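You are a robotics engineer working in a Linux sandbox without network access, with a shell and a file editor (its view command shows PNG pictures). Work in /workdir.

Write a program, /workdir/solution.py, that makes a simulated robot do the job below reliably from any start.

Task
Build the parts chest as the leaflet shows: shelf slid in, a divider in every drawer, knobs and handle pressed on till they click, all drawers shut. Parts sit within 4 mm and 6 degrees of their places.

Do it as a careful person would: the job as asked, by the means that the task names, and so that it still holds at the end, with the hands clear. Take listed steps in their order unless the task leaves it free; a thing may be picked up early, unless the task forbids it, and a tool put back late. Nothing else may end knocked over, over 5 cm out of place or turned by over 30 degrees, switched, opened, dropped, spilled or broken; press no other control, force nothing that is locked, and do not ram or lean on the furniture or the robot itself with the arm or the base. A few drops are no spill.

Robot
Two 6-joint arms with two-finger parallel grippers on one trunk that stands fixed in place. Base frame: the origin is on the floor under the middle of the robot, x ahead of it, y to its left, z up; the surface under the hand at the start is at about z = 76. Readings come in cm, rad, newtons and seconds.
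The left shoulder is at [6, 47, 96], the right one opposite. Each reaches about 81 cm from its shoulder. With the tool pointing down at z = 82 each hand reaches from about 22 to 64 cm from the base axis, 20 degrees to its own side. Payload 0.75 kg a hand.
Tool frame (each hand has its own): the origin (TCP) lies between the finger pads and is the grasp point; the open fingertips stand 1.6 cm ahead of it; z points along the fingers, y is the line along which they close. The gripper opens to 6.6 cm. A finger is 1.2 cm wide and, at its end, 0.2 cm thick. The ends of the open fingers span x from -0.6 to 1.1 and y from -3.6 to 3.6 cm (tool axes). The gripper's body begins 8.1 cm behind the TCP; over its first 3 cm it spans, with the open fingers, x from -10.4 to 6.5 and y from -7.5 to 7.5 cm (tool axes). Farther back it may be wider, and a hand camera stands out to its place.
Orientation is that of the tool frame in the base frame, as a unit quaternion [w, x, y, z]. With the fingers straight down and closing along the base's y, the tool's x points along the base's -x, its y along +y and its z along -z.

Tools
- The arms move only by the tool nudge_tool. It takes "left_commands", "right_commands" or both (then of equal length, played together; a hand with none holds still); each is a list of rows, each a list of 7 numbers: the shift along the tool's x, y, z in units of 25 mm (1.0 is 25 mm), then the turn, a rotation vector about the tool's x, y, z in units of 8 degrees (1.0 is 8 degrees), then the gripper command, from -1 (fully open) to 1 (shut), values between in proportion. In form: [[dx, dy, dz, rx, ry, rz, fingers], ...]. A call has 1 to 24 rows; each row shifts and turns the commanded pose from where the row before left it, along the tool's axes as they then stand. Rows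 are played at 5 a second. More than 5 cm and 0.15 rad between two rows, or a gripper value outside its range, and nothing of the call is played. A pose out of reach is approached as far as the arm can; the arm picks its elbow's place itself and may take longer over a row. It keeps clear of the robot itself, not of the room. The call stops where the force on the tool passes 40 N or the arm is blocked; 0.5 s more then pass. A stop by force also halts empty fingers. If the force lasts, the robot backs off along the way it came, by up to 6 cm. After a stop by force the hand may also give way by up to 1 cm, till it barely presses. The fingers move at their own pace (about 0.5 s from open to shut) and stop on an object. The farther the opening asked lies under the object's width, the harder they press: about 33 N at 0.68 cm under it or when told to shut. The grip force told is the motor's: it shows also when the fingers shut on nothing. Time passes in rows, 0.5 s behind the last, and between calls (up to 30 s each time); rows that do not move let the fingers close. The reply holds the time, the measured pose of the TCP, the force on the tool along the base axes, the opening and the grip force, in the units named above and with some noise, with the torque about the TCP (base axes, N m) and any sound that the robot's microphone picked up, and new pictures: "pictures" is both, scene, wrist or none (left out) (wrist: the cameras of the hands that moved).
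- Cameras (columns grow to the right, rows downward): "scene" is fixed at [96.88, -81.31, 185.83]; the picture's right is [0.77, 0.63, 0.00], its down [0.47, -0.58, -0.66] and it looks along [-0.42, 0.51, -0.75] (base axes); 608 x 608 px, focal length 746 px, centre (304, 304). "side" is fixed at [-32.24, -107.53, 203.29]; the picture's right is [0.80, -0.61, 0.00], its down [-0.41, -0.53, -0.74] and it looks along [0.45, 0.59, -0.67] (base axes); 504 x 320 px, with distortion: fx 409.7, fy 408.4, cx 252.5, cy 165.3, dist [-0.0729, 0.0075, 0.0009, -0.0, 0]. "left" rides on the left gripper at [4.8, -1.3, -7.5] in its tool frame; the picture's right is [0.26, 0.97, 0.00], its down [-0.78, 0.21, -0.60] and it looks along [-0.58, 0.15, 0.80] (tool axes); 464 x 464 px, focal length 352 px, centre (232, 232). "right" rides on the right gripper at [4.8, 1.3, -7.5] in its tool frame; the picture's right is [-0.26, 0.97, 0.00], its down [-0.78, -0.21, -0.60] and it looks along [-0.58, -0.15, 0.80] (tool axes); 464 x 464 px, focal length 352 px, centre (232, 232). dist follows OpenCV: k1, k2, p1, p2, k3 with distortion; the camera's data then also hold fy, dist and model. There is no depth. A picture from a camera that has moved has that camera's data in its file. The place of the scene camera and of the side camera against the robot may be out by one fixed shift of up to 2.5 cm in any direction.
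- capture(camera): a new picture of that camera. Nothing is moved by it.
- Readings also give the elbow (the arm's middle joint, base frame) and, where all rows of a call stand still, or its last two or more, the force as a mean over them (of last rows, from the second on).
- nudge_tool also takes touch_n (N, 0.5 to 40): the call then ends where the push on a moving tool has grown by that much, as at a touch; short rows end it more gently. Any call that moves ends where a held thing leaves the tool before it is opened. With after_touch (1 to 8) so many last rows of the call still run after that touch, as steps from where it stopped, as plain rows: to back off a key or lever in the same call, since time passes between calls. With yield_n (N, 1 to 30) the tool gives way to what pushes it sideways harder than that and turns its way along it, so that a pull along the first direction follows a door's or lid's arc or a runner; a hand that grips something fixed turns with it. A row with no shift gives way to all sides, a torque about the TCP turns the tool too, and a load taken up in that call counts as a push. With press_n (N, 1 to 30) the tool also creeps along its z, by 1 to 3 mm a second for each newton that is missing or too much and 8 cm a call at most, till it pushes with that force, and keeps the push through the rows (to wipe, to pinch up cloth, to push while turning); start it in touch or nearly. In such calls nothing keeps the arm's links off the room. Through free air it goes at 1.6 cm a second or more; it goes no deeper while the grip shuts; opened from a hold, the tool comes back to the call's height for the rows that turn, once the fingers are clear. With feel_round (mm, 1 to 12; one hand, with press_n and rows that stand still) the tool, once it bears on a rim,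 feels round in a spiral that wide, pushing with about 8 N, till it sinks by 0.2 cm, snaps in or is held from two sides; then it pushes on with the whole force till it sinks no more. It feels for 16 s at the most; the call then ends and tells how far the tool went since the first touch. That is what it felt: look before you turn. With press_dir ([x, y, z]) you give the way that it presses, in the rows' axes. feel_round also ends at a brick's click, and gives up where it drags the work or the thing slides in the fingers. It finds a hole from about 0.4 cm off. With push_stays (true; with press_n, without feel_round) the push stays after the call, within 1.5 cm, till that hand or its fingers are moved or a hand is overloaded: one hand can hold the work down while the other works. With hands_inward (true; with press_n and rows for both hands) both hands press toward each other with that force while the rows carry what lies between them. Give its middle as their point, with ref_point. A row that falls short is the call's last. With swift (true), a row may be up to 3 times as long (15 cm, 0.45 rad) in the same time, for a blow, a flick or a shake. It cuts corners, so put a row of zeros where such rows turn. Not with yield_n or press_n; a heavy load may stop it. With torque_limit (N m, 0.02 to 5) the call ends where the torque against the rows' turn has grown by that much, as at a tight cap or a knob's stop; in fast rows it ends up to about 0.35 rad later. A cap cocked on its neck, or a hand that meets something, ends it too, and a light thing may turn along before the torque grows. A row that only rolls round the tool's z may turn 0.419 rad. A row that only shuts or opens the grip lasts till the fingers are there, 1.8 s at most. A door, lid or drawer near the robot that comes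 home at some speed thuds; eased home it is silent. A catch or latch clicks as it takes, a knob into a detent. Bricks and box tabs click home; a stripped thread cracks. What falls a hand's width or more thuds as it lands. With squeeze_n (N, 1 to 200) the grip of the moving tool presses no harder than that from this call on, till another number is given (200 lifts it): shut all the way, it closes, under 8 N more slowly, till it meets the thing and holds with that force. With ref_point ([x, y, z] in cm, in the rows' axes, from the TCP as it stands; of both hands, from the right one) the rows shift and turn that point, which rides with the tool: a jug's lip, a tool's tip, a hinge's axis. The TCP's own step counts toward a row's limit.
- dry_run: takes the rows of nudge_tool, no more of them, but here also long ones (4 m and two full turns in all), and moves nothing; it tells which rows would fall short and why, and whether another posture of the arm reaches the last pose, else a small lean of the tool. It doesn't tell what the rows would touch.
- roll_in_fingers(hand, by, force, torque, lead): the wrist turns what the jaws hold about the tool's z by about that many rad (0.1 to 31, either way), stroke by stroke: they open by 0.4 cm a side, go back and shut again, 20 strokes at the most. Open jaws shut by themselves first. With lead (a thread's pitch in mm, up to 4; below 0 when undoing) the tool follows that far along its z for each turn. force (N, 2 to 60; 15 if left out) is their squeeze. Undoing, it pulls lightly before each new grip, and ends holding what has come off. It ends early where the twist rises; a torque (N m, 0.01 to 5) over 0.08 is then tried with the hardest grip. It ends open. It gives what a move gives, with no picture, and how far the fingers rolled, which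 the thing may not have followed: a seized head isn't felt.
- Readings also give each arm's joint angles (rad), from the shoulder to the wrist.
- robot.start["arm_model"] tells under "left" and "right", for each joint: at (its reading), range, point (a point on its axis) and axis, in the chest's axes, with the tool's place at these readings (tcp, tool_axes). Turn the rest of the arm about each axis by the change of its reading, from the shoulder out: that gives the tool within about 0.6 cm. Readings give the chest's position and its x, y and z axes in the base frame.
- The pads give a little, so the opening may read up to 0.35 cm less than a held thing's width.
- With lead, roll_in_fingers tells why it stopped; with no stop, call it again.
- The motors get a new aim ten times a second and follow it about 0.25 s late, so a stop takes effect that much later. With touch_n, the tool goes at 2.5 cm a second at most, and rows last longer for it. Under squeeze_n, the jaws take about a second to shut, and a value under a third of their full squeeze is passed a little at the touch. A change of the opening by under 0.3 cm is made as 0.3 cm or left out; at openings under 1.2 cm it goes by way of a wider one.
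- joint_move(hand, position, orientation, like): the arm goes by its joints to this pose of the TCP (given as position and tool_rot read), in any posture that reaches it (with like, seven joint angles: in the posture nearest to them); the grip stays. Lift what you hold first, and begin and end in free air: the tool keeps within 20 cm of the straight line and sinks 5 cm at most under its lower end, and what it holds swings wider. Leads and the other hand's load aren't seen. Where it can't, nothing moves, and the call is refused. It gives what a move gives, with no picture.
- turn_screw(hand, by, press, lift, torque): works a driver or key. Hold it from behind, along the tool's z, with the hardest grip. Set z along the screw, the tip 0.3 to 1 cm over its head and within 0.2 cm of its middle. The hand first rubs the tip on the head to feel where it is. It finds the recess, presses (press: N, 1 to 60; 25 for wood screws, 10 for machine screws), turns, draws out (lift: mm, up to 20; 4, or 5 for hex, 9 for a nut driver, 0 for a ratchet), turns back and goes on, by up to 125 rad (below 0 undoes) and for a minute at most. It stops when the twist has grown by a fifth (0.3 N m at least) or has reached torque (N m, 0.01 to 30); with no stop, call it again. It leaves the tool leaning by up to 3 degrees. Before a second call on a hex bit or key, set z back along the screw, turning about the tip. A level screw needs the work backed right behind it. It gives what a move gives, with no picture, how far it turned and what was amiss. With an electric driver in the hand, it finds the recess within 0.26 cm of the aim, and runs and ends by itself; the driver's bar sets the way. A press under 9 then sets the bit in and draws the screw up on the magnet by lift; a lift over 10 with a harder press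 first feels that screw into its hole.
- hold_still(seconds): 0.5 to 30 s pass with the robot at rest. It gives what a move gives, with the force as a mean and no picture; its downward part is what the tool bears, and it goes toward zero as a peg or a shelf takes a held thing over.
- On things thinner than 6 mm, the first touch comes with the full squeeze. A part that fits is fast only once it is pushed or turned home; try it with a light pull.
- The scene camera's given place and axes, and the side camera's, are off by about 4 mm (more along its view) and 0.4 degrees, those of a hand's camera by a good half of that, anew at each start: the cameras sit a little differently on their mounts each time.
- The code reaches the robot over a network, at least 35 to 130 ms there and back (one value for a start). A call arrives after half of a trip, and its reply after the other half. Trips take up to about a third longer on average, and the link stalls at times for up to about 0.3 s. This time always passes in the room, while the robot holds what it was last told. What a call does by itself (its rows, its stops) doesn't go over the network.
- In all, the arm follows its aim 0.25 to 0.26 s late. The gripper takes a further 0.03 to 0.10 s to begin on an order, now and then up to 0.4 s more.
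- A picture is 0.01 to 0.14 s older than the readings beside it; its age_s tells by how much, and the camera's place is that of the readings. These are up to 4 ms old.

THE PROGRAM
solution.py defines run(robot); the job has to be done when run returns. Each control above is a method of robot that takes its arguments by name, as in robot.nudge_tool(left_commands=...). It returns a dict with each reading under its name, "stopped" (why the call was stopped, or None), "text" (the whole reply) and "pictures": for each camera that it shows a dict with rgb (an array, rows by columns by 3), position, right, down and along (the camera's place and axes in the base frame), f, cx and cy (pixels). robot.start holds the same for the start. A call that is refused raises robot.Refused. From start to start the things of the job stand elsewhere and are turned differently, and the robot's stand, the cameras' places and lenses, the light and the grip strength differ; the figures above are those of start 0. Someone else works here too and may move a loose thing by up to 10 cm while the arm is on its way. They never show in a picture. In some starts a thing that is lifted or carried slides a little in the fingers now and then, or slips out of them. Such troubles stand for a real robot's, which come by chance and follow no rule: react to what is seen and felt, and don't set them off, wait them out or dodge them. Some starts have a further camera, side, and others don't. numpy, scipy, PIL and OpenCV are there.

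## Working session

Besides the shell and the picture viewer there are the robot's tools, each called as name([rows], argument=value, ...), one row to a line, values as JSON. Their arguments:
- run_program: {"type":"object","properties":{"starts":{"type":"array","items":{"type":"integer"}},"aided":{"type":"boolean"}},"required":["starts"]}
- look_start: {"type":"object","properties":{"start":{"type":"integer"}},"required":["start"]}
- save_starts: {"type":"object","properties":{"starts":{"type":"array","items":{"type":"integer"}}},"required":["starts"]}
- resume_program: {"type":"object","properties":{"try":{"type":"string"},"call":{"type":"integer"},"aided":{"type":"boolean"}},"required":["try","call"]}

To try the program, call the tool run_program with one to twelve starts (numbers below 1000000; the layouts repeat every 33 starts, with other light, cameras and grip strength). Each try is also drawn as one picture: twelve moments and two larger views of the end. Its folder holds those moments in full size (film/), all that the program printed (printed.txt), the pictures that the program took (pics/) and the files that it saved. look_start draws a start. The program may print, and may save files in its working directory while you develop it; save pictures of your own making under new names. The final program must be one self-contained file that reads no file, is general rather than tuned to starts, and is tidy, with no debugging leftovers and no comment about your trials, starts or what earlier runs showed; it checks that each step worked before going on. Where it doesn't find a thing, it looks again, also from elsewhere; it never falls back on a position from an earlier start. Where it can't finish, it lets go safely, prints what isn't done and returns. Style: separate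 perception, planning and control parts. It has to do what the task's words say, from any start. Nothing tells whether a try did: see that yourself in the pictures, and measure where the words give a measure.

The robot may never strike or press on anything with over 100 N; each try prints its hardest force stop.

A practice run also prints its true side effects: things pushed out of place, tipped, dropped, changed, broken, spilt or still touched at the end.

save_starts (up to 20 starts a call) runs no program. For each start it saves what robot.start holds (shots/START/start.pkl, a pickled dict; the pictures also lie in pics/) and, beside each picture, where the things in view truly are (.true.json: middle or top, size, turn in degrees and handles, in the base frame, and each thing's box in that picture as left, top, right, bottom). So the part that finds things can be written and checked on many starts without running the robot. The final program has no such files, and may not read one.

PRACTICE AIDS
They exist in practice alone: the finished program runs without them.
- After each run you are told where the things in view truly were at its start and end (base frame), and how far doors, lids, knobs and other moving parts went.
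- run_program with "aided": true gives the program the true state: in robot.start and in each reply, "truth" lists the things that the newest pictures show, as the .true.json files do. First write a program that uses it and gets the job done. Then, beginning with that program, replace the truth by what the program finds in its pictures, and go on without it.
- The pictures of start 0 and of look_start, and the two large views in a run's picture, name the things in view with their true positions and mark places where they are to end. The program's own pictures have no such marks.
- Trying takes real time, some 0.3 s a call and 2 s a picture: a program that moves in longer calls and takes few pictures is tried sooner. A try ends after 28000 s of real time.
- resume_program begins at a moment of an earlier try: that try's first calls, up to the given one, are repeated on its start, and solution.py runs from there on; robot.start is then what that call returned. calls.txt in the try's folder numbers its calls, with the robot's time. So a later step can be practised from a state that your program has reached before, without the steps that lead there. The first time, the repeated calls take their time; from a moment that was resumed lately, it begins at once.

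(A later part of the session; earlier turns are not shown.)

```bash
cd /workdir/dev; cat src/55_routes.py src/57_fittings.py src/60_control.py
```

```text
# ---------------------------------------------------------------------------
# Planning: routes by which parts get from grip to grip, and the hands' paths
# ---------------------------------------------------------------------------

HOVER = 3.5
MOVE_PRICE = 8.0


class Blocked(Failure):
    """No route brings a thing where it is needed."""

    def __init__(self, thing):
        super().__init__(f"no way to bring the {thing.shape.name} where it is needed")
        self.thing = thing


def hovering(tools):
    """The poses from which the hand goes down to these."""
    return shifted(tools, HOVER * (0.5 * Z - 0.5 * tools[..., :3, 2]))


def pose_costs(arm, relief, tools, opening):
    """What it costs a hand to come down to each pose."""
    costs = arm.strain(tools)
    reached = np.flatnonzero(costs < np.inf)
    costs[reached] = (np.maximum(costs[reached], arm.strain(hovering(tools[reached])))
                      + relief.crowding(tools[reached], opening))
    return costs


def grip_costs(arm, relief, frames, grips):
    """A table of costs, with a row for each frame of the part and a column for each grip."""
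    return np.stack([pose_costs(arm, relief, frames @ grip.pose, grip.opening) + grip.cost for grip in grips], 1)


def way_costs(ways, relief, frames):
    """For each frame of a part, the costs of the ways (arm, grip, cost of going on) to take it."""
    return np.stack([pose_costs(arm, relief, frames @ grip.pose, grip.opening) + grip.cost + onward
                     for arm, grip, onward in ways], 1)


def readiness(ways, relief, frames):
    return way_costs(ways, relief, frames).min(1)


def free_spots(world, relief, thing, step=2.0):
    """Frames at which the thing can be put down on the bare bench, and a cost for those that are tight or far."""
    places = np.stack(np.meshgrid(np.arange(world.edge + 3, 68, step), np.arange(-62, 52, step)), -1).reshape(-1, 2)
    places = np.c_[places, np.zeros(len(places))]
    places = places[relief.under(places, 1.0) == 0]
    frames = np.vstack([shifted(np.tile(flat_pose(0, 0, yaw * DEG) @ RESTING[thing.shape], (len(places), 1, 1)), places)
                        for yaw in range(0, 360, 15 if thing.shape is CASE else 30)])
    points = apply_each(frames, thing.underside)
    free = (points[..., 0].min(1) > world.edge + 1.0) & (relief.under(points, 0.8).max(1) == 0)
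    frames = frames[free]
    way = np.linalg.norm(frames[:, :3, 3] - thing.frame[:3, 3], axis=1)
    return frames, 1.5 * (relief.under(points[free], 2.0).max(1) > 0) + way / 12


def plan_move(arms, world, thing, worth):
    """The first move (arm, grip, spot) of the cheapest route to a good place, or None to leave the thing be.

    worth gives the cost of going on from each of an array of frames, among the things of a relief.
    """
    relief = world.relief(thing)
    staying = worth(relief, thing.frame[None])[0]
    if staying < MOVE_PRICE:
        return None
    holds = [(arm, grip) for arm in arms for grip in GRIPS[thing.shape]]
    taking = np.array([grip_costs(arm, relief, thing.frame[None], [grip])[0, 0] for arm, grip in holds])
    spots, spot_costs = free_spots(world, relief, thing)
    to_go = worth(relief, spots) + spot_costs + MOVE_PRICE

    def costs_at(chosen, wanted):
        table = np.full((len(spots), len(holds)), np.inf)
        for index in np.flatnonzero(wanted):
            table[chosen, index] = grip_costs(holds[index][0], relief, spots[chosen], holds[index][1:])[:, 0]
        return table

    totals = taking + costs_at(to_go < np.inf, taking < np.inf) + to_go[:, None]
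    if min(staying, np.min(totals, initial=np.inf)) > 2.5 * MOVE_PRICE and taking.min() < np.inf:
        costs = costs_at(slice(None), np.ones(len(holds)))
        for _ in range(3):
            onward = np.min(costs + to_go[:, None], axis=0, initial=np.inf)
            to_go = np.minimum(to_go, np.min(costs + onward, axis=1) + spot_costs + MOVE_PRICE)
        totals = taking + costs + to_go[:, None]
    if min(staying, np.min(totals, initial=np.inf)) == np.inf:
        raise Blocked(thing)
    if staying <= np.min(totals, initial=np.inf):
        return None
    spot, hold = np.unravel_index(totals.argmin(), totals.shape)
    return (*holds[hold], spots[spot])


def plan_put(arm, world, thing, hold, opening, worth):
    """The best spot at which a hand can put down what it holds."""
    relief = world.relief(thing)
    spots, costs = free_spots(world, relief, thing)
    costs += pose_costs(arm, relief, spots @ inverse(hold), opening)
    good = np.flatnonzero(costs < np.inf)
    if not len(good):
        raise Failure(f"no room to put down the {thing.shape.name}")
    return spots[good[np.argmin(costs[good] + np.minimum(worth(relief, spots[good]), 3 * MOVE_PRICE))]]


def straight(start, end, step=3.5):
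    whole = difference(start, end)
    count = int(max(np.linalg.norm(whole[:3]) / step, np.linalg.norm(whole[3:]) / 0.13)) + 1
    return np.array([nudged(start, whole * (index + 1) / count) for index in range(count)])


def sweeps(arm, start, end):
    """Ways between two poses that turn about the vertical, the short and the long way round."""
    turn = end[:3, :3] @ start[:3, :3].T
    short = math.atan2(turn[1, 0] - turn[0, 1], turn[0, 0] + turn[1, 1])
    tilt = rotation_vector(rot_z(-short) @ turn)
    for angle in (short, short - math.copysign(2 * math.pi, short)):
        count = int(max(distance(start, end) / 3.5, (abs(angle) + np.linalg.norm(tilt)) / 0.13)) + 1
        tools = [pose(start[:3, 3] + share * (end[:3, 3] - start[:3, 3]),
                      rot_z(share * angle) @ rotation(share * tilt) @ start[:3, :3])
                 for share in np.arange(1, count + 1) / count]
        yield np.array([arm.within_reach(tool, 59.8) for tool in tools[:-1]] + [end])


def swing(arm, start, end):
    """The way between two poses on which all joints turn evenly."""
    first, last = arm.solve(start), arm.solve(end)
    if np.isnan([first, last]).any():
        return end[None]
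    count = int(np.sum(np.abs(last - first) * (14, 14, 10, 5, 7, 5))) + 1
    return np.array([arm.forward(first + (last - first) * (index + 1) / count) for index in range(count)])


def plan_path(arm, relief, start, goal, opening, load=None, level_load=False):
    """Tool poses from start to goal over the things between: legs at whose ends the hand should pause.

    load is the underside of what the hand holds, in the tool's frame; that is carried level and low.
    """
    def clear(tools, margin):
        free = relief.clears_hand(tools, opening, margin, margin)
        return free if load is None else free & relief.clears(tools, load, margin, floor=min(margin, 0.8))

    def smooth(tools):
        q = arm.solve(np.vstack([start[None], tools]))
        return np.all(arm.room(q[1:]) > 0.02) and np.all(np.abs(np.diff(q, axis=0)) < 0.5) and np.all(q[1:, 4] > 0.1)

    levels = sorted({start[2, 3], goal[2, 3], *(min(start[2, 3], goal[2, 3]) + np.array([1.5, 3, 5, 8, 12, 17, 24]))})
    for margin in (1.4, 0.6):
        for level in levels:
            up, over = (arm.within_reach(shifted(end, Z * (level - end[2, 3]))) if level > end[2, 3] else end
                        for end in (start, goal))
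            rise = [straight(start, up)] if up is not start else []
            fall = [straight(over, goal)] if over is not goal else []
            for middle in itertools.chain(sweeps(arm, up, over), [] if level_load else [swing(arm, up, over)]):
                legs = [*rise, middle, *fall]
                between = np.vstack([up[None], middle])
                if not smooth(np.vstack(legs)) or not clear(between, margin).all():
                    continue
                if all(clear(leg[:-1], 0.0).all() for leg in rise + fall):
                    return legs
    raise Failure(f"no clear path for the {arm.side} hand")
# ---------------------------------------------------------------------------
# Planning: where the parts belong and how the hands get them there
# ---------------------------------------------------------------------------

SHELF_SEAT = pose((0.05, 0, CASE_LEDGE))
DIVIDER_SEAT = pose(GROOVE)
KNOB_SEAT = pose(HOLE)
BAYS = [pose((0.09, y, z)) for z in (CASE_FLOOR, CASE_LEDGE + SHELF_PLATE) for y in (-BAY_PITCH, 0, BAY_PITCH)]
HANDLE_SEAT = pose((0, 0, SOCKET_TOP))
MOUTH_GAP = 1.0


def twins(seat):
    """The seats of a part that is the same either way round."""
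    return [seat, turned(seat)]


def shortfall(tool, opening):
    """How far a tool pose, given in the case's frame, has to be drawn back to stay before the case's front."""
    fingers, balls = apply(tool, finger_points(round(opening, 1))), apply(tool, BALLS) + BALL_RADIUS * (X - Z)
    points = np.vstack([fingers[fingers[:, 2] < CASE_TOP + 1], balls[balls[:, 2] < SOCKET_TOP]])
    return max(0.0, np.max(points[:, 0], initial=-np.inf) - CASE_FRONT + 0.4)


def slide_stations(shape, seat, grip):
    """Tool poses in the case's frame at which a part starts to slide in and at which it is let go."""
    tool = seat @ grip.pose
    short = shortfall(tool, grip.opening)
    if seat[0, 3] - short < CASE_FRONT + 1.0:
        return []
    return [shifted(tool, -X * back) for back in (seat[0, 3] + shape.high[0] - CASE_FRONT + MOUTH_GAP, short)]


def station_costs(arm, relief, targets, stations, opening):
    """For each frame of the target, the cost of working at the most awkward of some tool poses on it."""
    if not stations:
        return np.full(len(targets), np.inf)
    costs = np.max([arm.strain(targets @ station) for station in stations], axis=0)
    reached = np.flatnonzero(costs < np.inf)
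    costs[reached] += np.max([relief.crowding(targets[reached] @ station, opening) for station in stations], axis=0)
    return costs


def slide_costs(arm, relief, cases, shape, seats, grips):
    """The cost of sliding a part into the case: a row for each frame of the case and a column for each grip."""
    return np.stack([np.min([station_costs(arm, relief, cases, slide_stations(shape, seat, grip), grip.opening)
                             for seat in seats], axis=0) for grip in grips], 1)


def divider_costs(arm, relief, drawers, grip):
    """The cost of setting a divider into drawers at these frames, either way round."""
    return np.min([pose_costs(arm, relief, drawers @ seat @ grip.pose, grip.opening)
                   for seat in twins(DIVIDER_SEAT)], axis=0)


def body_balls(arm, tool, opening):
    """Centres and radii of balls that cover a hand and its forearm."""
    fingers = finger_points(round(opening, 1))
    centres = [apply(tool, BALLS), apply(tool, fingers)]
    radii = [np.full(len(BALLS), BALL_RADIUS), np.zeros(len(fingers))]
    if arm is not None:
        elbow, wrist = arm.chain(arm.solve(tool))[2][2:4]
        centres.append(np.linspace(wrist, elbow, 8))
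        radii.append(np.full(8, 4.5))
    return np.vstack(centres), np.concatenate(radii)


def gap_between(first, second):
    (centres_a, radii_a), (centres_b, radii_b) = first, second
    return float(np.min(np.linalg.norm(centres_a[:, None] - centres_b, axis=2) - radii_a[:, None] - radii_b))


def plan_watch(arm, relief, blockers, bodies, sights, bearings):
    """A pose from which an open hand's camera sees most of some points, best along one of the bearings.

    blockers are the solids that may hide them, bodies the balls of the other arm that it has to keep off.
    """
    middle = sights.mean(0)
    options = list(itertools.product(np.arange(-180, 180, 15) * DEG, (-10, 5, 20, 35), (0, -25, 25), (17, 21, 26, 32)))
    tools = np.array([pose(axes=tool_axes(yaw, pitch * DEG, lean * DEG)) for yaw, pitch, lean, _ in options])
    reach = np.array([option[3] for option in options])
    rays = (tools @ arm.mount)[:, :3, :3] @ unit([0, -0.12, 1])
    eyes = middle - rays * reach[:, None]
    tools[:, :3, 3] = eyes - tools[:, :3, :3] @ arm.mount[:3, 3]
    costs = arm.strain(tools) + reach / 4 + 6 * (1 - np.max(rays @ np.transpose(bearings), axis=1))
    costs[~relief.clears_hand(tools, 6.6, 1.6, 1.6)] = np.inf
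    best = (np.inf, None)
    for index in np.argsort(costs):
        if costs[index] >= best[0]:
            break
        gap = min(gap_between(body_balls(arm, tools[index], 6.6), body) for body in bodies)
        if gap > 4:
            best = min(best, (costs[index] + 12 * blockers.hide(eyes[index], sights).mean(), index))
    if best[1] is None:
        raise Failure(f"the {arm.side} hand finds no place to watch from")
    return tools[best[1]]


def plan_meeting(holder, presser, relief, drawer_tool, knob_tool):
    """Where in the air two hands best press a knob on: the cost, the drawer's frame and the knob's seat.

    The tools' poses are given in the frames of the parts that they hold.
    """
    frames = np.array([flat_pose(x, y, yaw * DEG, TABLE_Z + height) for x in (36, 39, 42, 45)
                       for y in (0, 8, 16, 24) for yaw in range(45, 136, 15) for height in (3.5, 5.5, 8, 12)])
    costs = (frames[:, 2, 3] - TABLE_Z) / 3 + station_costs(holder, relief, frames, [drawer_tool], 6.6)
    costs[~relief.clears(frames, DRAWER.underside, 1.2)] = np.inf
    best = (np.inf, None, None)
    for roll in (0, -20, 20, -40, 40):
        seat = KNOB_SEAT @ pose(axes=rot_x(roll * DEG))
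        tool = seat @ knob_tool
        gap = gap_between(body_balls(None, drawer_tool, 5.1), body_balls(None, tool, 3.2))
        if gap > 2.2:
            totals = (costs + station_costs(presser, relief, frames, [tool, shifted(tool, -4 * X)], 3.2)
                      + abs(roll) / 25 + max(0.0, 4.5 - gap))
            best = min(best, (totals.min(), frames[totals.argmin()], seat), key=lambda entry: entry[0])
    return best
# ---------------------------------------------------------------------------
# Control: one hand, steered in its true pose against friction and sag
# ---------------------------------------------------------------------------

FULL_OPENING = 6.6
FRICTION_LAG = np.array([0.0045, 0.011, 0.0035, 0.004, 0.002, 0.004])
MOVE_COST = np.array([4.0, 10.0, 4.0, 4.0, 3.0, 2.0])
STIFFNESS = np.array([85.0, 180.0, 250.0, 45.0, 90.0, 20.0]) * 100
MAX_ROWS = 24


class Hand:
    """Keeps track of where a hand is and where its motors aim, and moves it."""

    def __init__(self, rig, side, start):
        self.rig, self.side = rig, side
        self.arm = Arm(side, start)
        self.read(start)
        self.aim = self.motors.copy()
        self.sag, self.push = np.zeros(6), np.zeros(6)
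        self.grip = 1 - 2 * self.opening / FULL_OPENING
        self.held = self.hold = None

    def read(self, reply):
        self.motors = self.arm.motor_angles(reply)
        self.opening = reply[self.side + "_opening"]
        self.squeeze = reply[self.side + "_gripper_force"]
        self.force = np.array(reply[self.side + "_wrist_force"], float)

    @property
    def q(self):
        return self.motors + self.arm.offsets

    @property
    def tool(self):
        return self.arm.forward(self.q)

    def joints_for(self, tools):
        q = self.arm.solve(np.array(tools))
        if np.any(self.arm.room(q) < -0.03):
            raise Failure(f"the {self.side} hand cannot reach {np.round(tools[-1][:3, 3], 1)}")
        return q

    def rows_through(self, aims):
        """Rows that take the motors' aim through these joint angles."""
        rows, last = [], self.arm.forward(self.aim)
        for aim in aims:
            goal = self.arm.forward(aim)
            whole = difference(last, goal)
            parts = int(max(np.linalg.norm(whole[:3]) / 4.9, np.linalg.norm(whole[3:]) / 0.147)) + 1
            for _ in range(parts):
                step = np.r_[last[:3, :3].T @ whole[:3] / 2.5, last[:3, :3].T @ whole[3:] / (8 * DEG)]
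                rows.append([*map(float, step / parts), float(self.grip)])
                last = nudged(last, whole / parts)
            self.aim = aim
        return rows

    def aims_along(self, path):
        """Motor aims for a path of true joint angles: each leads its joint by what friction holds back."""
        aims, last = [], self.q
        lead = np.clip(self.aim + self.sag - self.push - self.motors, -FRICTION_LAG, FRICTION_LAG)
        for q in path:
            moving = np.abs(q - last) > 0.0007
            lead = np.where(moving, FRICTION_LAG * np.sign(q - last), 0.6 * lead)
            aims.append(q - self.arm.offsets - self.sag + self.push + lead)
            last = np.where(moving, q, last)
        self.lead = lead
        return aims

    def learn_sag(self, share):
        """Joints that were led to their place show by their miss how far they hang."""
        led = np.abs(self.lead) >= FRICTION_LAG
        self.sag += np.where(led, share, 0.0) * (self.motors - self.aim + self.lead - self.sag)

    def rows_along(self, legs):
        """Rows along legs of true tool poses, with a pause after each."""
        aims = iter(self.aims_along(self.joints_for(np.vstack(legs))))
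        return [row for leg in legs for row in self.rows_through([next(aims) for _ in leg]) + self.still(1)]

    def follow(self, legs, **options):
        return self.rig.follow({self: legs}, **options)

    def move(self, goal, step=2.0, **options):
        return self.follow([straight(self.tool, goal, step)], **options)

    def still(self, count):
        return [[0.0] * 6 + [float(self.grip)]] * count

    def correction(self, goal, within, point, loose, turn):
        """The cheapest change of the joints that takes a point of the tool to its place; None if it is there.

        Along the direction loose the point may be farther off.
        """
        scale = np.diag([0, 0, 0, 1 / turn, 1 / turn, 1 / turn])
        scale[:3, :3] = (np.eye(3) - 0.7 * np.outer(loose, loose)) / within
        here = self.tool @ pose(point)
        miss = scale @ difference(here, goal @ pose(point))
        if np.linalg.norm(miss[:3]) < 1 and np.linalg.norm(miss[3:]) < 1:
            return None
        slopes = scale @ self.arm.jacobian(self.q, here[:3, 3])
        return np.linalg.solve(slopes.T @ slopes + np.diag((6 * MOVE_COST) ** 2), slopes.T @ miss)

    def settle(self, goal, within=0.1, tries=6, point=FINGERTIP, loose=0 * Z, turn=1.0 * DEG):
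        """Corrects until a point of the tool is that near its place."""
        for _ in range(tries):
            change = self.correction(goal, within, point, loose, turn)
            if change is None:
                return
            self.rig.play({self: self.rows_through(self.aims_along([self.q + change]))})
            self.learn_sag(0.5)

    def rows_to_push(self, force, point):
        """Rows that offset the motors' aim so that the tool exerts a force at a point."""
        push = self.arm.jacobian(self.q, point)[:3].T @ force / STIFFNESS
        aims = [self.aim + (push - self.push) * share for share in (1 / 3, 2 / 3, 1)]
        self.push = push
        return self.rows_through(aims)

    def set_opening(self, width):
        self.grip = float(np.clip(1 - 2 * width / FULL_OPENING, -1, 1))

    def open_to(self, width, **options):
        self.set_opening(width)
        return self.rig.play({self: self.still(1)}, **options)

    def look(self):
        return self.rig.look(self)[0]


class Rig:
    """The robot with both its hands."""

    def __init__(self, robot):
        self.robot = robot
        self.hands = {side: Hand(self, side, robot.start) for side in SIDES}
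        self.left, self.right = self.hands["left"], self.hands["right"]

    def play(self, rows, pictures="none", **options):
        """Plays rows of one or both hands, in as many calls as that takes, until one is stopped."""
        count = max(map(len, rows.values()))
        rows = {hand: own + hand.still(count - len(own)) for hand, own in rows.items()}
        for first in range(0, count, MAX_ROWS):
            commands = {hand.side + "_commands": own[first:first + MAX_ROWS] for hand, own in rows.items()}
            last = first + MAX_ROWS >= count
            reply = self.robot.nudge_tool(**commands, pictures=pictures if last else "none", **options)
            for hand in self.hands.values():
                hand.read(reply)
            if reply["stopped"]:
                for hand in rows:
                    hand.aim = hand.motors.copy()
                break
        return reply

    def follow(self, paths, rest=0, **options):
        """Moves one or both hands through free air."""
        reply = self.play({hand: hand.rows_along(legs) + hand.still(rest) for hand, legs in paths.items()}, **options)
        if not reply["stopped"]:
            for hand in paths:
                hand.learn_sag(0.7)
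        return reply

    def views(self, reply):
        return [View(reply["pictures"][side], hand.arm, hand.motors, hand.opening)
                for side, hand in self.hands.items() if side in reply["pictures"]]

    def look(self, *hands):
        return self.views(self.play({hand: hand.still(1) for hand in hands}, pictures="wrist"))
```

```bash
cd /workdir/dev; cat src/70_skills.py src/80_job.py; cat devtail.py sim.py fake.py fv.py lg.sh
```

```text
# ---------------------------------------------------------------------------
# Control: looking for things, taking them and putting them down
# ---------------------------------------------------------------------------

# TCP x, distance to the hand's own side, z; then yaw, pitch and lean toward the middle, in degrees
TOUR = [((36, 3, 101), (5, 0, 0)), ((44, 8, 101), (55, 5, 0)), ((50, 12, 98), (-70, -10, 22)),
        ((50, 12, 102), (35, 14, 0)), ((33, 18, 102), (10, -16, 0)), ((51, 22, 103), (25, 0, 0)),
        ((45, 30, 94), (120, -12, -25)), ((33, 33, 102), (10, -18, 0)), ((43, 42, 103), (15, 10, 0)),
        ((42, 60, 99), (85, -8, -12)), ((35, 54, 102), (0, -10, 6)), ((43, 40, 95), (-80, -5, 12))]
PARKED = ((30, 38, 104), (15, 0, 0))


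def stop_pose(hand, stop):
    (x, y, z), (yaw, pitch, lean) = stop
    sign = hand.arm.sign
    return pose((x, sign * y, z), tool_axes(-sign * yaw * DEG, pitch * DEG, -sign * lean * DEG))


class Lost(Failure):
    """A thing is not where it was believed to be."""

    def __init__(self, thing):
        super().__init__(f"the {thing.shape.name} is not where it was")
        self.thing = thing


class Worker:
    """The robot with what it knows of the bench."""

    def __init__(self, rig):
        self.rig, self.world = rig, None
        self.left, self.right = rig.left, rig.right
        self.arms = [self.left.arm, self.right.arm]

    def tour(self):
        views = []
        for stops in zip(TOUR, TOUR[6:] + TOUR[:6]):
            paths = {hand: [swing(hand.arm, hand.tool, stop_pose(hand, stop))]
                     for hand, stop in zip((self.right, self.left), stops)}
            views += self.rig.views(self.rig.follow(paths, rest=2, pictures="wrist"))
        return views

    def first_survey(self):
        views = self.tour()
        keep("tour", views)
        log("calibration", calibrate({arm.side: arm for arm in self.arms}, views))
        for arm in self.arms:
            arm.bench_colour = bench_colour([view for view in views if view.arm is arm])
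        placed, edge, clutter = find_things(views)
        self.world = World([Thing(*entry) for entry in placed], edge, clutter)
        for rack in self.world.all(RACK):
            self.world.things += [Thing(DIVIDER, rack.frame @ pose((0, y, 0.8), rot_z(math.pi / 2)))
                                  for y in 3.2 * np.arange(-2.5, 3)]
        for hand in (self.left, self.right):
            self.park(hand)

    def other(self, hand):
        return self.left if hand is self.right else self.right

    def travel(self, hand, goal, **options):
        if self.other(hand).held is None and abs(goal[1, 3] - hand.arm.shoulder[1]) > 12:
            self.park(self.other(hand))
        load = None if hand.held is None else apply(hand.hold, hand.held.underside)
        opening = hand.opening if hand.held else max(hand.opening, (1 - hand.grip) / 2 * FULL_OPENING)
        relief = self.world.relief(self.left.held, self.right.held)
        legs = plan_path(hand.arm, relief, hand.tool, goal, opening, load,
                         hand.held is not None and hand.held.shape in (CASE, DRAWER))
        reply = hand.follow(legs, **options)
        if reply["stopped"]:
            raise Failure(reply["stopped"])
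        return reply

    def park(self, hand):
        if distance(hand.tool, stop_pose(hand, PARKED)) > 5:
            self.travel(hand, stop_pose(hand, PARKED))

    def measure(self, thing, views, shift=0.3, turn=3 * DEG, lift=0.06, tilt=0.0):
        """Sharpens the pose of a thing that is not in the hand that looks."""
        others = [entry for entry in self.world.placed(thing) if entry[0] in (CASE, DRAWER, SHELF, DIVIDER)]
        others += [(hand_shape(round(hand.opening, 1)), hand.tool) for hand in (self.left, self.right)
                   if hand.arm is not views[0].arm]
        frame = thing.frame
        if thing.shape is KNOB and shift > 0.2:
            frame = aim_knob(views, frame @ pose(-X * KNOB_LENGTH / 2))
        if thing.shape in (SHELF, HANDLE):
            lift, tilt = 0.15, 1.5 * DEG
        ways = level_ways(shift, turn) + tilting_ways(lift, tilt)[:3 if tilt else 1]
        frame, support, count = fit_edges(thing.shape, frame, views, ways, others)
        log("measure", thing.shape.name, desc(frame), dd(thing.frame, frame), round(support, 2), count)
        shot("m", views[-1], [(thing.shape, frame)])
        if support < 0.2:
            raise Lost(thing)
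        thing.frame = frame

    def measure_hold(self, hand, view=None):
        view, thing = view or hand.look(), hand.held
        frame = view.tool @ hand.hold
        others = [entry for entry in self.world.placed(thing) if entry[0] in (CASE, DRAWER)]
        fitted, support, count = fit_edges(thing.shape, frame, [view], held_ways(view.tool, frame, 0.2, 3 * DEG), others)
        log("hold", thing.shape.name, dd(frame, fitted), round(support, 2), count, hand.opening)
        shot("h", view, [(thing.shape, fitted)])
        hand.hold = inverse(view.tool) @ fitted
        thing.frame = fitted

    def close_on(self, hand, thing, grip):
        hand.set_opening(grip.opening)
        views = self.rig.views(self.travel(hand, hovering(thing.frame @ grip.pose), rest=1, pictures="wrist"))
        self.measure(thing, views)
        goal = thing.frame @ grip.pose
        near = blend(goal, hovering(goal), 0.7 if thing.shape is DRAWER else 0.5)
        hand.move(near)
        hand.settle(near, 0.15, 3)
        hand.move(goal, 1.0)
        hand.settle(goal, 0.15, 3)
        log("at grip", dd(goal, hand.tool))
        hand.open_to(0)
        st(hand, "closed")
        if not -0.45 < hand.opening - grip.width < 0.25:
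            raise Failure(f"missed the {thing.shape.name}")
        hand.held, hand.hold = thing, inverse(hand.tool) @ thing.frame
        off = difference(hand.hold, inverse(grip.pose))
        hand.hold = nudged(inverse(grip.pose), -off * (1, 0, 1, 0, 1, 0))

    def take(self, hand, thing, grip, lift=1.8):
        log("TAKE", thing.shape.name, hand.side, grip.tips, grip.yaw, grip.pitch, grip.lean)
        self.close_on(hand, thing, grip)
        reply = hand.move(hand.arm.within_reach(shifted(hand.tool, Z * lift)), 1.0, rest=1, pictures="wrist")
        self.measure_hold(hand, self.rig.views(reply)[0])

    def let_go(self, hand, opening):
        hand.open_to(opening)
        hand.held = hand.hold = None
        hand.move(hand.arm.within_reach(hovering(hand.tool)))

    def put(self, hand, frame, opening):
        thing = hand.held
        log("PUT", thing.shape.name, desc(frame))
        above = hand.arm.within_reach(shifted(frame @ inverse(hand.hold), Z * 1.6))
        self.measure_hold(hand, self.rig.views(self.travel(hand, above, rest=1, pictures="wrist"))[0])
        goal = frame @ inverse(hand.hold)
        hand.move(shifted(goal, Z * 0.4), 1.0)
        hand.move(shifted(goal, -Z * 0.1), 0.5)
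        landed = hand.tool @ hand.hold
        thing.frame = nudged(frame, difference(frame, landed) * (1, 1, 0, 0, 0, 1))
        self.let_go(hand, opening)

    def shift(self, thing, worth):
        """Moves a thing, in as many moves as that takes, to a place where worth is low."""
        for _ in range(5):
            move = plan_move(self.arms, self.world, thing, worth)
            if move is None:
                return
            arm, grip, spot = move
            self.take(self.rig.hands[arm.side], thing, grip)
            self.put(self.rig.hands[arm.side], spot, grip.opening)
        raise Blocked(thing)

    def bring(self, thing, onward):
        """Makes a thing ready to be taken in one of the ways (arm, grip, cost of going on); returns that way."""
        self.shift(thing, functools.partial(readiness, onward))
        arm, grip, _ = onward[int(way_costs(onward, self.world.relief(thing), thing.frame[None]).argmin())]
        return self.rig.hands[arm.side], grip
# ---------------------------------------------------------------------------
# Control: the steps of the leaflet
# ---------------------------------------------------------------------------

STORE_Y = 17.0


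class Builder(Worker):
    """Fits the parts together."""

    @property
    def case(self):
        return self.world.all(CASE)[0]

    def seating(self, hand, target, seat):
        """The held part's pose in its seat's frame."""
        return inverse(self.anchor @ seat) @ hand.tool @ hand.hold

    def post_watcher(self, hand, target, seat, offsets, sights, bearings):
        watcher = self.other(hand)
        tools = [self.goal_for(hand, target, seat, offset) for offset in offsets]
        blockers = Solids(self.world.placed(hand.held) + hand.held.placed(tools[0] @ hand.hold)
                          + [(hand_shape(round(hand.opening, 1)), tools[0])])
        bodies = [body_balls(hand.arm, tool, hand.opening) for tool in [hand.tool] + tools]
        goal = plan_watch(watcher.arm, self.world.relief(hand.held), blockers, bodies, apply(target.frame, sights),
                          np.array([target.frame[:3, :3] @ unit(bearing) for bearing in bearings]))
        log("WATCH", dd(target.frame, goal @ watcher.arm.mount)[:3], min(gap_between(body_balls(watcher.arm, goal, 6.6), b) for b in bodies))
        watcher.set_opening(FULL_OPENING)
        self.travel(watcher, goal)

    def sight(self, hand, target, shift=0.15):
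        """Measures the held part and its target in one picture."""
        other, part = self.other(hand), hand.held
        views = {view.arm: view for view in self.rig.look(hand, other)}
        self.measure_hold(hand, views[hand.arm])
        if other.held is target:
            target.frame = other.tool @ other.hold
            self.measure(target, [views[hand.arm]], shift, 1 * DEG, shift, 1 * DEG)
            other.hold = inverse(other.tool) @ target.frame
            self.anchor = target.frame
            shot("o", views[other.arm], [(part.shape, part.frame), (target.shape, target.frame)])
            return
        view = views[other.arm]
        self.measure(target, [view], shift, 10 * shift * DEG)
        others = self.world.placed(part) + [(hand_shape(round(hand.opening, 1)), hand.tool)]
        seen, support, count = fit_edges(part.shape, part.frame, [view], level_ways(0.12, 0.6 * DEG) + tilting_ways(0.12, 0.6 * DEG), others)
        log("watched", dd(part.frame, seen), round(support, 2), count)
        shot("w", view, [(part.shape, seen), (target.shape, target.frame)])
        self.anchor = part.frame @ inverse(seen) @ target.frame
        shot("o", views[hand.arm], [(part.shape, part.frame), (target.shape, self.anchor)])

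    def goal_for(self, hand, target, seat, offset):
        return self.anchor @ shifted(seat, offset) @ inverse(hand.hold)

    def steer(self, hand, target, seat, offset, lead, way, tries=5):
        """Moves the held part to an offset from its seat, with its leading point exactly on the line."""
        goal = self.goal_for(hand, target, seat, offset)
        if distance(hand.tool, goal) > 0.5:
            hand.move(goal, 0.8)
        hand.settle(goal, 0.07, tries, apply(hand.hold, lead), target.frame[:3, :3] @ way, 0.6 * DEG)
        log("steer", dd(self.anchor @ shifted(seat, offset) @ pose(lead), hand.tool @ hand.hold @ pose(lead)))

    def bay_costs(self, relief, frames):
        return 1.5 * np.max([slide_costs(self.left.arm, relief, frames, DRAWER, [bay], DRAWER_GRIPS[5:6])[:, 0]
                             for bay in BAYS[:3:2]], axis=0)

    def shelf_costs(self, relief, frames):
        costs = 1.5 * slide_costs(self.right.arm, relief, frames, SHELF, [SHELF_SEAT], SHELF_GRIPS[3:5]).max(1)
        good = np.flatnonzero(costs < np.inf)
        costs[good] += np.minimum(self.bay_costs(relief, frames[good]), 4)
        return costs

    def slide_in(self, hand, seat, rise, opening):
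        part, case = hand.held, self.case
        lead = np.array([part.shape.high[0], 0, 0])
        mouth = seat[0, 3] + part.shape.high[0] - CASE_FRONT
        self.anchor = case.frame
        self.travel(hand, self.goal_for(hand, case, seat, rise * Z - X * (mouth + 1.6)))
        side = self.other(hand).arm.sign
        sights = [(CASE_FRONT - back, seat[1, 3] + side * part.shape.high[1], seat[2, 3] + z) for back in (0.1, 1.5) for z in (0.7, 2, 3.5)]
        self.post_watcher(hand, case, seat, [-X * mouth, -X * 2], sights, [(1, -0.5 * side, -0.5)])
        for gap in (0.9, 0.35):
            self.sight(hand, case, 0.25 if gap > 0.5 else 0.1)
            self.steer(hand, case, seat, rise * Z - X * (mouth + gap), lead, X)
        hand.move(self.goal_for(hand, case, seat, rise * Z - X * (mouth - 1.0)), 0.5)
        st(hand, "entered")
        self.sight(hand, case)
        log("SEATING", dd(np.eye(4), self.seating(hand, case, seat)), -mouth + 1)
        short = shortfall(seat @ inverse(hand.hold), opening)
        hand.move(self.goal_for(hand, case, seat, rise / 2 * Z - X * short), 0.8)
        hand.move(self.goal_for(hand, case, seat, -X * short), 0.8)
        st(hand, "slid")
        self.sight(hand, case)
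        log("SEATING", dd(np.eye(4), self.seating(hand, case, seat)), -short)
        part.frame = hand.tool @ hand.hold
        hand.open_to(opening)
        hand.held = hand.hold = None
        hand.move(shifted(hand.tool, case.frame[:3, :3] @ np.array([-4.0, 0, 2.0])))

    def push_home(self, hand, part, seat, push):
        case = self.case
        hand.set_opening(0)
        short = seat[0, 3] - (inverse(self.anchor) @ part.frame)[0, 3]
        home = self.anchor @ seat @ push.pose
        way = case.frame[:3, 0]
        hand.move(shifted(home, -way * (short + 1.2) + Z * 1.0))
        hand.move(shifted(home, -way * (short + 0.6)))
        hand.settle(shifted(home, -way * (short + 0.6)), 0.15, 3)
        for left in (1.0, 0.2, -0.15):
            hand.move(shifted(home, -way * left), 0.5)
            st(hand, "push")
            log(dd(home, hand.tool))
        hand.open_to(0, pictures="none")
        hand.move(shifted(home, -way * 3))
        hand.set_opening(FULL_OPENING)
        hand.move(shifted(home, -way * 5 + 3 * Z))
        view = hand.look()
        self.world.things.remove(part)
        self.measure(case, [view])
        frame, support, count = fit_edges(part.shape, case.frame @ seat, [view], [np.r_[way * 0.3, 0, 0, 0]] + level_ways(0.05, 0.3 * DEG) + tilting_ways(0.05, 0)[:1], case.placed())
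        log("HOME", dd(case.frame @ seat, frame), support, count)
        shot("home", view, [(part.shape, frame)])
        case.fitted += [(shape, seat @ own) for shape, own in part.placed(np.eye(4))]

    def fit_shelf(self):
        shelf, case = self.world.all(SHELF)[0], self.case
        self.shift(case, self.shelf_costs)
        relief = self.world.relief(case, shelf)
        ways = [(arm, grip, cost) for arm in self.arms[1:] for grip, cost in zip(
            SHELF_GRIPS, slide_costs(arm, relief, case.frame[None], SHELF, twins(SHELF_SEAT), SHELF_GRIPS)[0])
            if cost < np.inf]
        hand, grip = self.bring(shelf, ways)
        self.take(hand, shelf, grip)
        if grip.yaw:
            shelf.frame, hand.hold = turned(shelf.frame), turned(hand.hold)
        self.slide_in(hand, SHELF_SEAT, 0.4, grip.opening)
        self.push_home(hand, shelf, SHELF_SEAT, Grip((-4.2 - 0.5, 0, -0.4), 0, 36, 0, 0))

    def fit_divider(self):
        divider = self.world.all(DIVIDER)[0]
        drawers = [drawer for drawer in self.world.all(DRAWER) if not drawer.has(DIVIDER)]
        drawer = min(drawers, key=lambda thing: self.ease(thing))
        hand = self.right
        at_rack = grip_costs(hand.arm, self.world.relief(divider), divider.frame[None], DIVIDER_GRIPS)[0]
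        grips = [(grip, cost) for grip, cost in zip(DIVIDER_GRIPS, at_rack) if cost < np.inf]

        def costs(relief, frames):
            return np.stack([divider_costs(hand.arm, relief, frames, grip) + cost for grip, cost in grips], 1)

        self.shift(drawer, lambda relief, frames: np.where(frames[:, 1, 3] > -13, costs(relief, frames).min(1), np.inf))
        relief = self.world.relief(drawer, divider)
        grip = grips[int(costs(relief, drawer.frame[None]).argmin())][0]
        seat = min(twins(DIVIDER_SEAT),
                   key=lambda seat: pose_costs(hand.arm, relief, (drawer.frame @ seat @ grip.pose)[None], grip.opening)[0])
        self.take(hand, divider, grip, 2.0)
        mouth = DRAWER_TOP - GROOVE[2]
        self.anchor = drawer.frame
        self.travel(hand, self.goal_for(hand, drawer, seat, Z * (mouth + 1.5)))
        sights = [(GROOVE[0] + x, y, DRAWER_TOP + 0.2) for x in (-0.5, 0.5) for y in (-2.4, 0, 2.4)]
        self.post_watcher(hand, drawer, seat, [Z * mouth, 0 * Z], sights, [(1, 0, -0.7), (-1, 0, -0.7)])
        for gap in (0.8, 0.3):
            self.sight(hand, drawer, 0.25 if gap > 0.5 else 0.1)
            self.steer(hand, drawer, seat, Z * (mouth + gap), 0 * Z, Z)
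        for height in (mouth - 0.9, 1.2, 0.0):
            hand.move(self.goal_for(hand, drawer, seat, Z * height), 0.5)
            st(hand, "down")
            log("SEATING", dd(np.eye(4), self.seating(hand, drawer, seat)), height)
            self.sight(hand, drawer)
            log("SEATING", dd(np.eye(4), self.seating(hand, drawer, seat)), height)
        self.let_go(hand, grip.opening)
        self.world.things.remove(divider)
        drawer.fitted.append((DIVIDER, DIVIDER_SEAT))
        hand.open_to(FULL_OPENING)
        view = hand.look()
        self.measure(drawer, [view])
        shot("div", view, drawer.placed())
        self.shift(drawer, self.stored(self.knob_ways()[0]))

    def ease(self, thing):
        relief = self.world.relief(thing)
        return min(grip_costs(arm, relief, thing.frame[None], GRIPS[thing.shape]).min() for arm in self.arms) + thing.frame[1, 3] / 20

    def stored(self, ways):
        return lambda relief, frames: np.where(frames[:, 1, 3] > STORE_Y, readiness(ways, relief, frames), np.inf)

    def knob_ways(self):
        return ([(self.left.arm, grip, 0.0) for grip in DRAWER_GRIPS if grip.tips[0] > 2 and grip.tips[2] < 2],
                [(self.right.arm, grip, (40 - grip.pitch) / 10) for grip in KNOB_GRIPS if grip.yaw == 0 and grip.pitch >= 20])

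    def bay_ways(self, bay):
        costs = slide_costs(self.left.arm, self.world.relief(self.case), self.case.frame[None], DRAWER, [bay], DRAWER_GRIPS)[0]
        return [(self.left.arm, grip, cost) for grip, cost in zip(DRAWER_GRIPS, costs) if cost < np.inf]

    def readiest(self, things, ways):
        return min(things, key=lambda thing: (readiness(ways, self.world.relief(thing), thing.frame[None])[0], self.ease(thing)))

    def fit_knob(self):
        drawer_ways, knob_ways = self.knob_ways()
        knob = self.readiest(self.world.all(KNOB), knob_ways)
        drawer = self.readiest([drawer for drawer in self.world.all(DRAWER) if not drawer.has(KNOB)], drawer_ways)
        holder, drawer_grip = self.bring(drawer, drawer_ways)
        presser, knob_grip = self.bring(knob, knob_ways)
        relief = self.world.relief(drawer, knob)
        cost, frame, seat = plan_meeting(holder.arm, presser.arm, relief, drawer_grip.pose, knob_grip.pose)
        log("MEET", cost, desc(frame), dd(KNOB_SEAT, seat))
        self.take(presser, knob, knob_grip)
        waiting = frame @ seat @ knob_grip.pose
        self.travel(presser, shifted(waiting, Y * (-18 - waiting[1, 3]) + Z * 2))
        self.take(holder, drawer, drawer_grip)
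        self.travel(holder, frame @ inverse(holder.hold))
        self.measure_hold(holder)
        self.anchor = drawer.frame
        self.travel(presser, self.goal_for(presser, drawer, seat, -X * 4))
        lead = X * PIN_LENGTH
        for gap in (0.9, 0.3):
            self.sight(presser, drawer, 0.25 if gap > 0.5 else 0.1)
            self.steer(presser, drawer, seat, -X * (PIN_LENGTH + gap), lead, X)
        presser.move(self.goal_for(presser, drawer, seat, -X * 0.2), 0.4)
        for force in (0, 5, 10, 16, 22, 28, 0):
            way, point = drawer.frame[:3, 0], apply(drawer.frame, HOLE)
            reply = self.rig.play({presser: presser.rows_to_push(force * way, point), holder: holder.rows_to_push(-force * way, point)})
            st(presser, f"F{force}"); st(holder)
            self.anchor = drawer.frame = holder.tool @ holder.hold
            log("SEATING", dd(np.eye(4), self.seating(presser, drawer, seat)), dd(frame, drawer.frame), [line for line in reply["text"].splitlines() if not line.startswith(("left", "right", "chest", "clock"))])
            if force in (0, 16):
                self.sight(presser, drawer, 0.1)
                log("SEATING", dd(np.eye(4), self.seating(presser, drawer, seat)))
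        presser.open_to(knob_grip.opening)
        presser.held = presser.hold = None
        presser.move(shifted(presser.tool, -drawer.frame[:3, 0] * 5 + Z))
        self.world.things.remove(knob)
        drawer.fitted.append((KNOB, KNOB_SEAT))
        presser.open_to(FULL_OPENING)
        shot("knob", presser.look(), drawer.placed())
        self.park(presser)
        ways = [(holder.arm, grip, 0.0) for grip in DRAWER_GRIPS[5:7]]
        spot = plan_put(holder.arm, self.world, drawer, holder.hold, drawer_grip.opening, self.stored(ways))
        self.put(holder, spot, drawer_grip.opening)

    def fit_drawer(self):
        if not self.case.has(DRAWER):
            self.shift(self.case, self.bay_costs)
        bay = BAYS[sum(shape is DRAWER for shape, _ in self.case.fitted)]
        ways = self.bay_ways(bay)
        drawer = self.readiest([d for d in self.world.all(DRAWER) if d.has(KNOB)], ways)
        hand, grip = self.bring(drawer, ways)
        self.take(hand, drawer, grip)
        self.slide_in(hand, bay, 0.22, grip.opening)
        self.push_home(hand, drawer, bay, Grip((-DRAWER_END - KNOB_LENGTH - 0.4, 0, 1.5), 0, 36, 0, 0))
import pickle, time
np.set_printoptions(precision=2, suppress=True, linewidth=200)
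CALLS = []
class Spy:
    """logs all calls (without pixels, which the run folder keeps)"""
    def __init__(s, robot): s.r = robot; s.start = robot.start; s.Refused = robot.Refused; s.last = robot.start
    def __getattr__(s, name):
        f = getattr(s.r, name)
        def call(**kw):
            rep = f(**kw); s.last = rep
            CALLS.append((name, kw, {k: v for k, v in rep.items() if k != 'pictures'}))
            return rep
        return call
LOGF = open('log.txt', 'w', buffering=1)
def log(*a): print(f'[{len(CALLS)}]', *a, file=LOGF)
SAVED = {}
def keep(tag, views):
    for v in (views if isinstance(views, list) else [views]):
        SAVED.setdefault(tag, []).append(dict(png=cv2.imencode('.png', v.rgb)[1], side=v.arm.side if v.arm else None, motors=v.motors, opening=v.opening, camera=v.camera, f=v.focal, call=len(CALLS)))
FITS = []
def shot(tag, view, placed=()):
    keep(tag, view); FITS.append((tag, len(SAVED[tag]) - 1, [(s.name, f.copy()) for s, f in placed]))
def desc(F): return np.r_[F[:3, 3], yaw_of(F) / DEG, np.degrees(np.arccos(np.clip(F[2, 2], -1, 1)))]
def dd(A, B):
    d = difference(np.eye(4), inverse(A) @ B); return np.r_[d[:3], d[3:] / DEG].round(2)
def dump(rig):
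    pickle.dump(dict(calls=CALLS, saved=SAVED, cal={s: h.arm.calibration for s, h in rig.hands.items()}, white={s: h.arm.bench_colour for s, h in rig.hands.items()}, fits=FITS), open('dump.pkl', 'wb'))
def truth(rig, name):
    return [t for t in rig.robot.last.get('truth', []) if name in t['name']]
def run(robot):
    rig = Rig(Spy(robot))
    try: experiment(rig)
    except Exception:
        import traceback; log(traceback.format_exc()); print(traceback.format_exc().splitlines()[-1][-150:])
    finally: dump(rig)
def usecal(rig, name):
    for s, c in pickle.load(open('/workdir/dev/' + name, 'rb')).items(): rig.hands[s].arm.set_calibration(c)
def st(h, tag=''):
    log(tag, h.side, 'p', h.tool[:3, 3], 'aim', h.arm.forward(h.aim + h.arm.offsets + h.sag)[:3, 3], 'F', h.force, 'open', h.opening, h.squeeze, h.rig.robot.last['stopped'], *[f'{k}={v}' for k, v in h.rig.robot.last.items() if 'allow' not in k and not k.startswith('left j') and k.split('_')[0] not in ('left', 'right', 'clock', 'text', 'pictures', 'stopped', 'chest position', 'chest axes', 'truth')])
"""ideal kinematic run of the job's planning on cached worlds: sim.py RUN... """
from t_plan import *
import traceback
LOG=[]
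def dd(A,B):
    d=difference(np.eye(4),inverse(A)@B); return np.r_[d[:3],d[3:]/DEG].round(2)
import lib
G=lib.__dict__
G.update(log=lambda *a:LOG.append(' '.join(map(str,a))),shot=lambda *a:None,keep=lambda *a:None,st=lambda *a:None,dd=dd,desc=desc)
class FakeRobot:
    def __init__(s,n): s.start=start_of(n)
class FakeRig(Rig):
    calls=0; width=0
    def play(s,rows,pictures='none',**o):
        s.calls+=1
        for h in rows:
            h.motors=h.aim-h.push-getattr(h,'lead',0); h.opening=max((1-h.grip)/2*6.6,getattr(h,'width',0) if h.grip>.9 else 0)
        return dict(stopped=None,pictures={},text='')
    def views(s,r): return [None]
exec(open('/workdir/dev/fake.py').read())
def run(d,verbose=False):
    LOG.clear(); n=int(d.split('start')[-1]); w,arms=world_of(d)
    rig=FakeRig(FakeRobot(n))
    for k,h in rig.hands.items(): h.arm.set_calibration(arms[k].calibration)
    b=Fake(rig); b.world=w; b.add_dividers(); t=time.process_time()
    try: b.dry(); res='ok'
    except Exception as e: res=f'{type(e).__name__} {e} @'+'>'.join(f.name for f in traceback.extract_tb(e.__traceback__)[2:]); LOG.append(traceback.format_exc())
    takes=[l.split()[1] for l in LOG if l.startswith('TAKE')]
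    print(n,{k:takes.count(k) for k in dict.fromkeys(takes)},f'{time.process_time()-t:.0f}s',rig.calls,res,flush=True)
    open(f'/workdir/v/sim{n}.txt','w').write('\n'.join(LOG))
    return w
def dirs(ns):
    have={int(d.split('start')[-1])%33:d for d in sorted(glob.glob('/workdir/runs/0*_start*'),reverse=True) if os.path.exists(d+'/world.pkl')}
    return [have[n] for n in ns if n in have]
if __name__=='__main__':
    ns=list(eval('np.r_['+sys.argv[1]+']')); ws=[run(d) for d in dirs(ns)]
    cv2.imwrite(f'../v/{sys.argv[2] if len(sys.argv)>2 else "a"}.png',mont([rimg(w) for w in ws],4,ns))
G['fit_edges_real']=G['fit_edges']
class Fake(Builder):
    def measure(s,*a,**k): pass
    def measure_hold(s,hand,view=None): hand.held.frame=hand.tool@hand.hold
    def close_on(s,hand,thing,grip):
        hand.width=grip.width; super().close_on(hand,thing,grip)
    def push_home(s,*a):
        G['fit_edges']=lambda sh,f,*a,**k:(f,1,10)
        try: super().push_home(*a)
        finally: G['fit_edges']=G['fit_edges_real']
    def add_dividers(s):
        for rack in s.world.all(RACK):
            s.world.things += [Thing(DIVIDER, rack.frame @ pose((0, y, 0.8), rot_z(math.pi / 2))) for y in 3.2 * np.arange(-2.5, 3)]
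    def dry(s):
        for h in (s.left,s.right): h.move(stop_pose(h,PARKED))
        for step,n in ((s.fit_shelf,1),(s.fit_divider,6),(s.fit_knob,6),(s.fit_drawer,6)):
            for _ in range(n): G['log']('=====',step.__name__); step()
    def sight(s,hand,target,shift=0):
        hand.held.frame=hand.tool@hand.hold; o=s.other(hand)
        if o.held is target: target.frame=o.tool@o.hold
        s.anchor=target.frame
from lib import *
# fv.py run cols size sel...   sel: index expr | tag | shape | tag@call
D,arms,V=load_run(glob.glob('/workdir/runs/'+sys.argv[1]+'*')[0])
F=D['fits']; sel=sys.argv[4:]
idx=[]
for a in sel:
    if '@' in a:
        t,c=a.split('@'); c=list(eval('np.r_['+c+']')); idx+=[i for i,f in enumerate(F) if (not t or f[0] in t.split(',')) and V[f[0]][f[1]].call in c]
    elif a[0].isalpha(): idx+=[i for i,f in enumerate(F) if f[0]==a or any(n==a for n,_ in f[2])]
    else: idx+=list(eval('np.r_['+a+']'))
ims=[];lab=[]
for i in (idx if sel else range(len(F))):
    if i>=len(F): continue
    tag,k,pl=F[i]; v=V[tag][k]; pl=[(SHAPES[n],f) for n,f in pl]
    ims.append(flip(draw(v,pl,float(sys.argv[3])/464,gamma=.65,others=[p for p in pl if p[0].opaque]))); lab.append(f'{i}{tag} c{v.call}')
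cv2.imwrite('/workdir/v/a.png',mont(ims,int(sys.argv[2]),lab))
#!/bin/bash
# lg.sh RUN [grep -v pattern]
cat /workdir/runs/$1*/log.txt | grep -v "^  " | grep -v "at grip\|closed${2:+\|$2}" | sed 's/  */ /g;s/\[ /[/g;s/ \]/]/g;s/-0\. /0 /g;s/0\. /0 /g;s/ None$//' | cut -c1-${W:-150}
```

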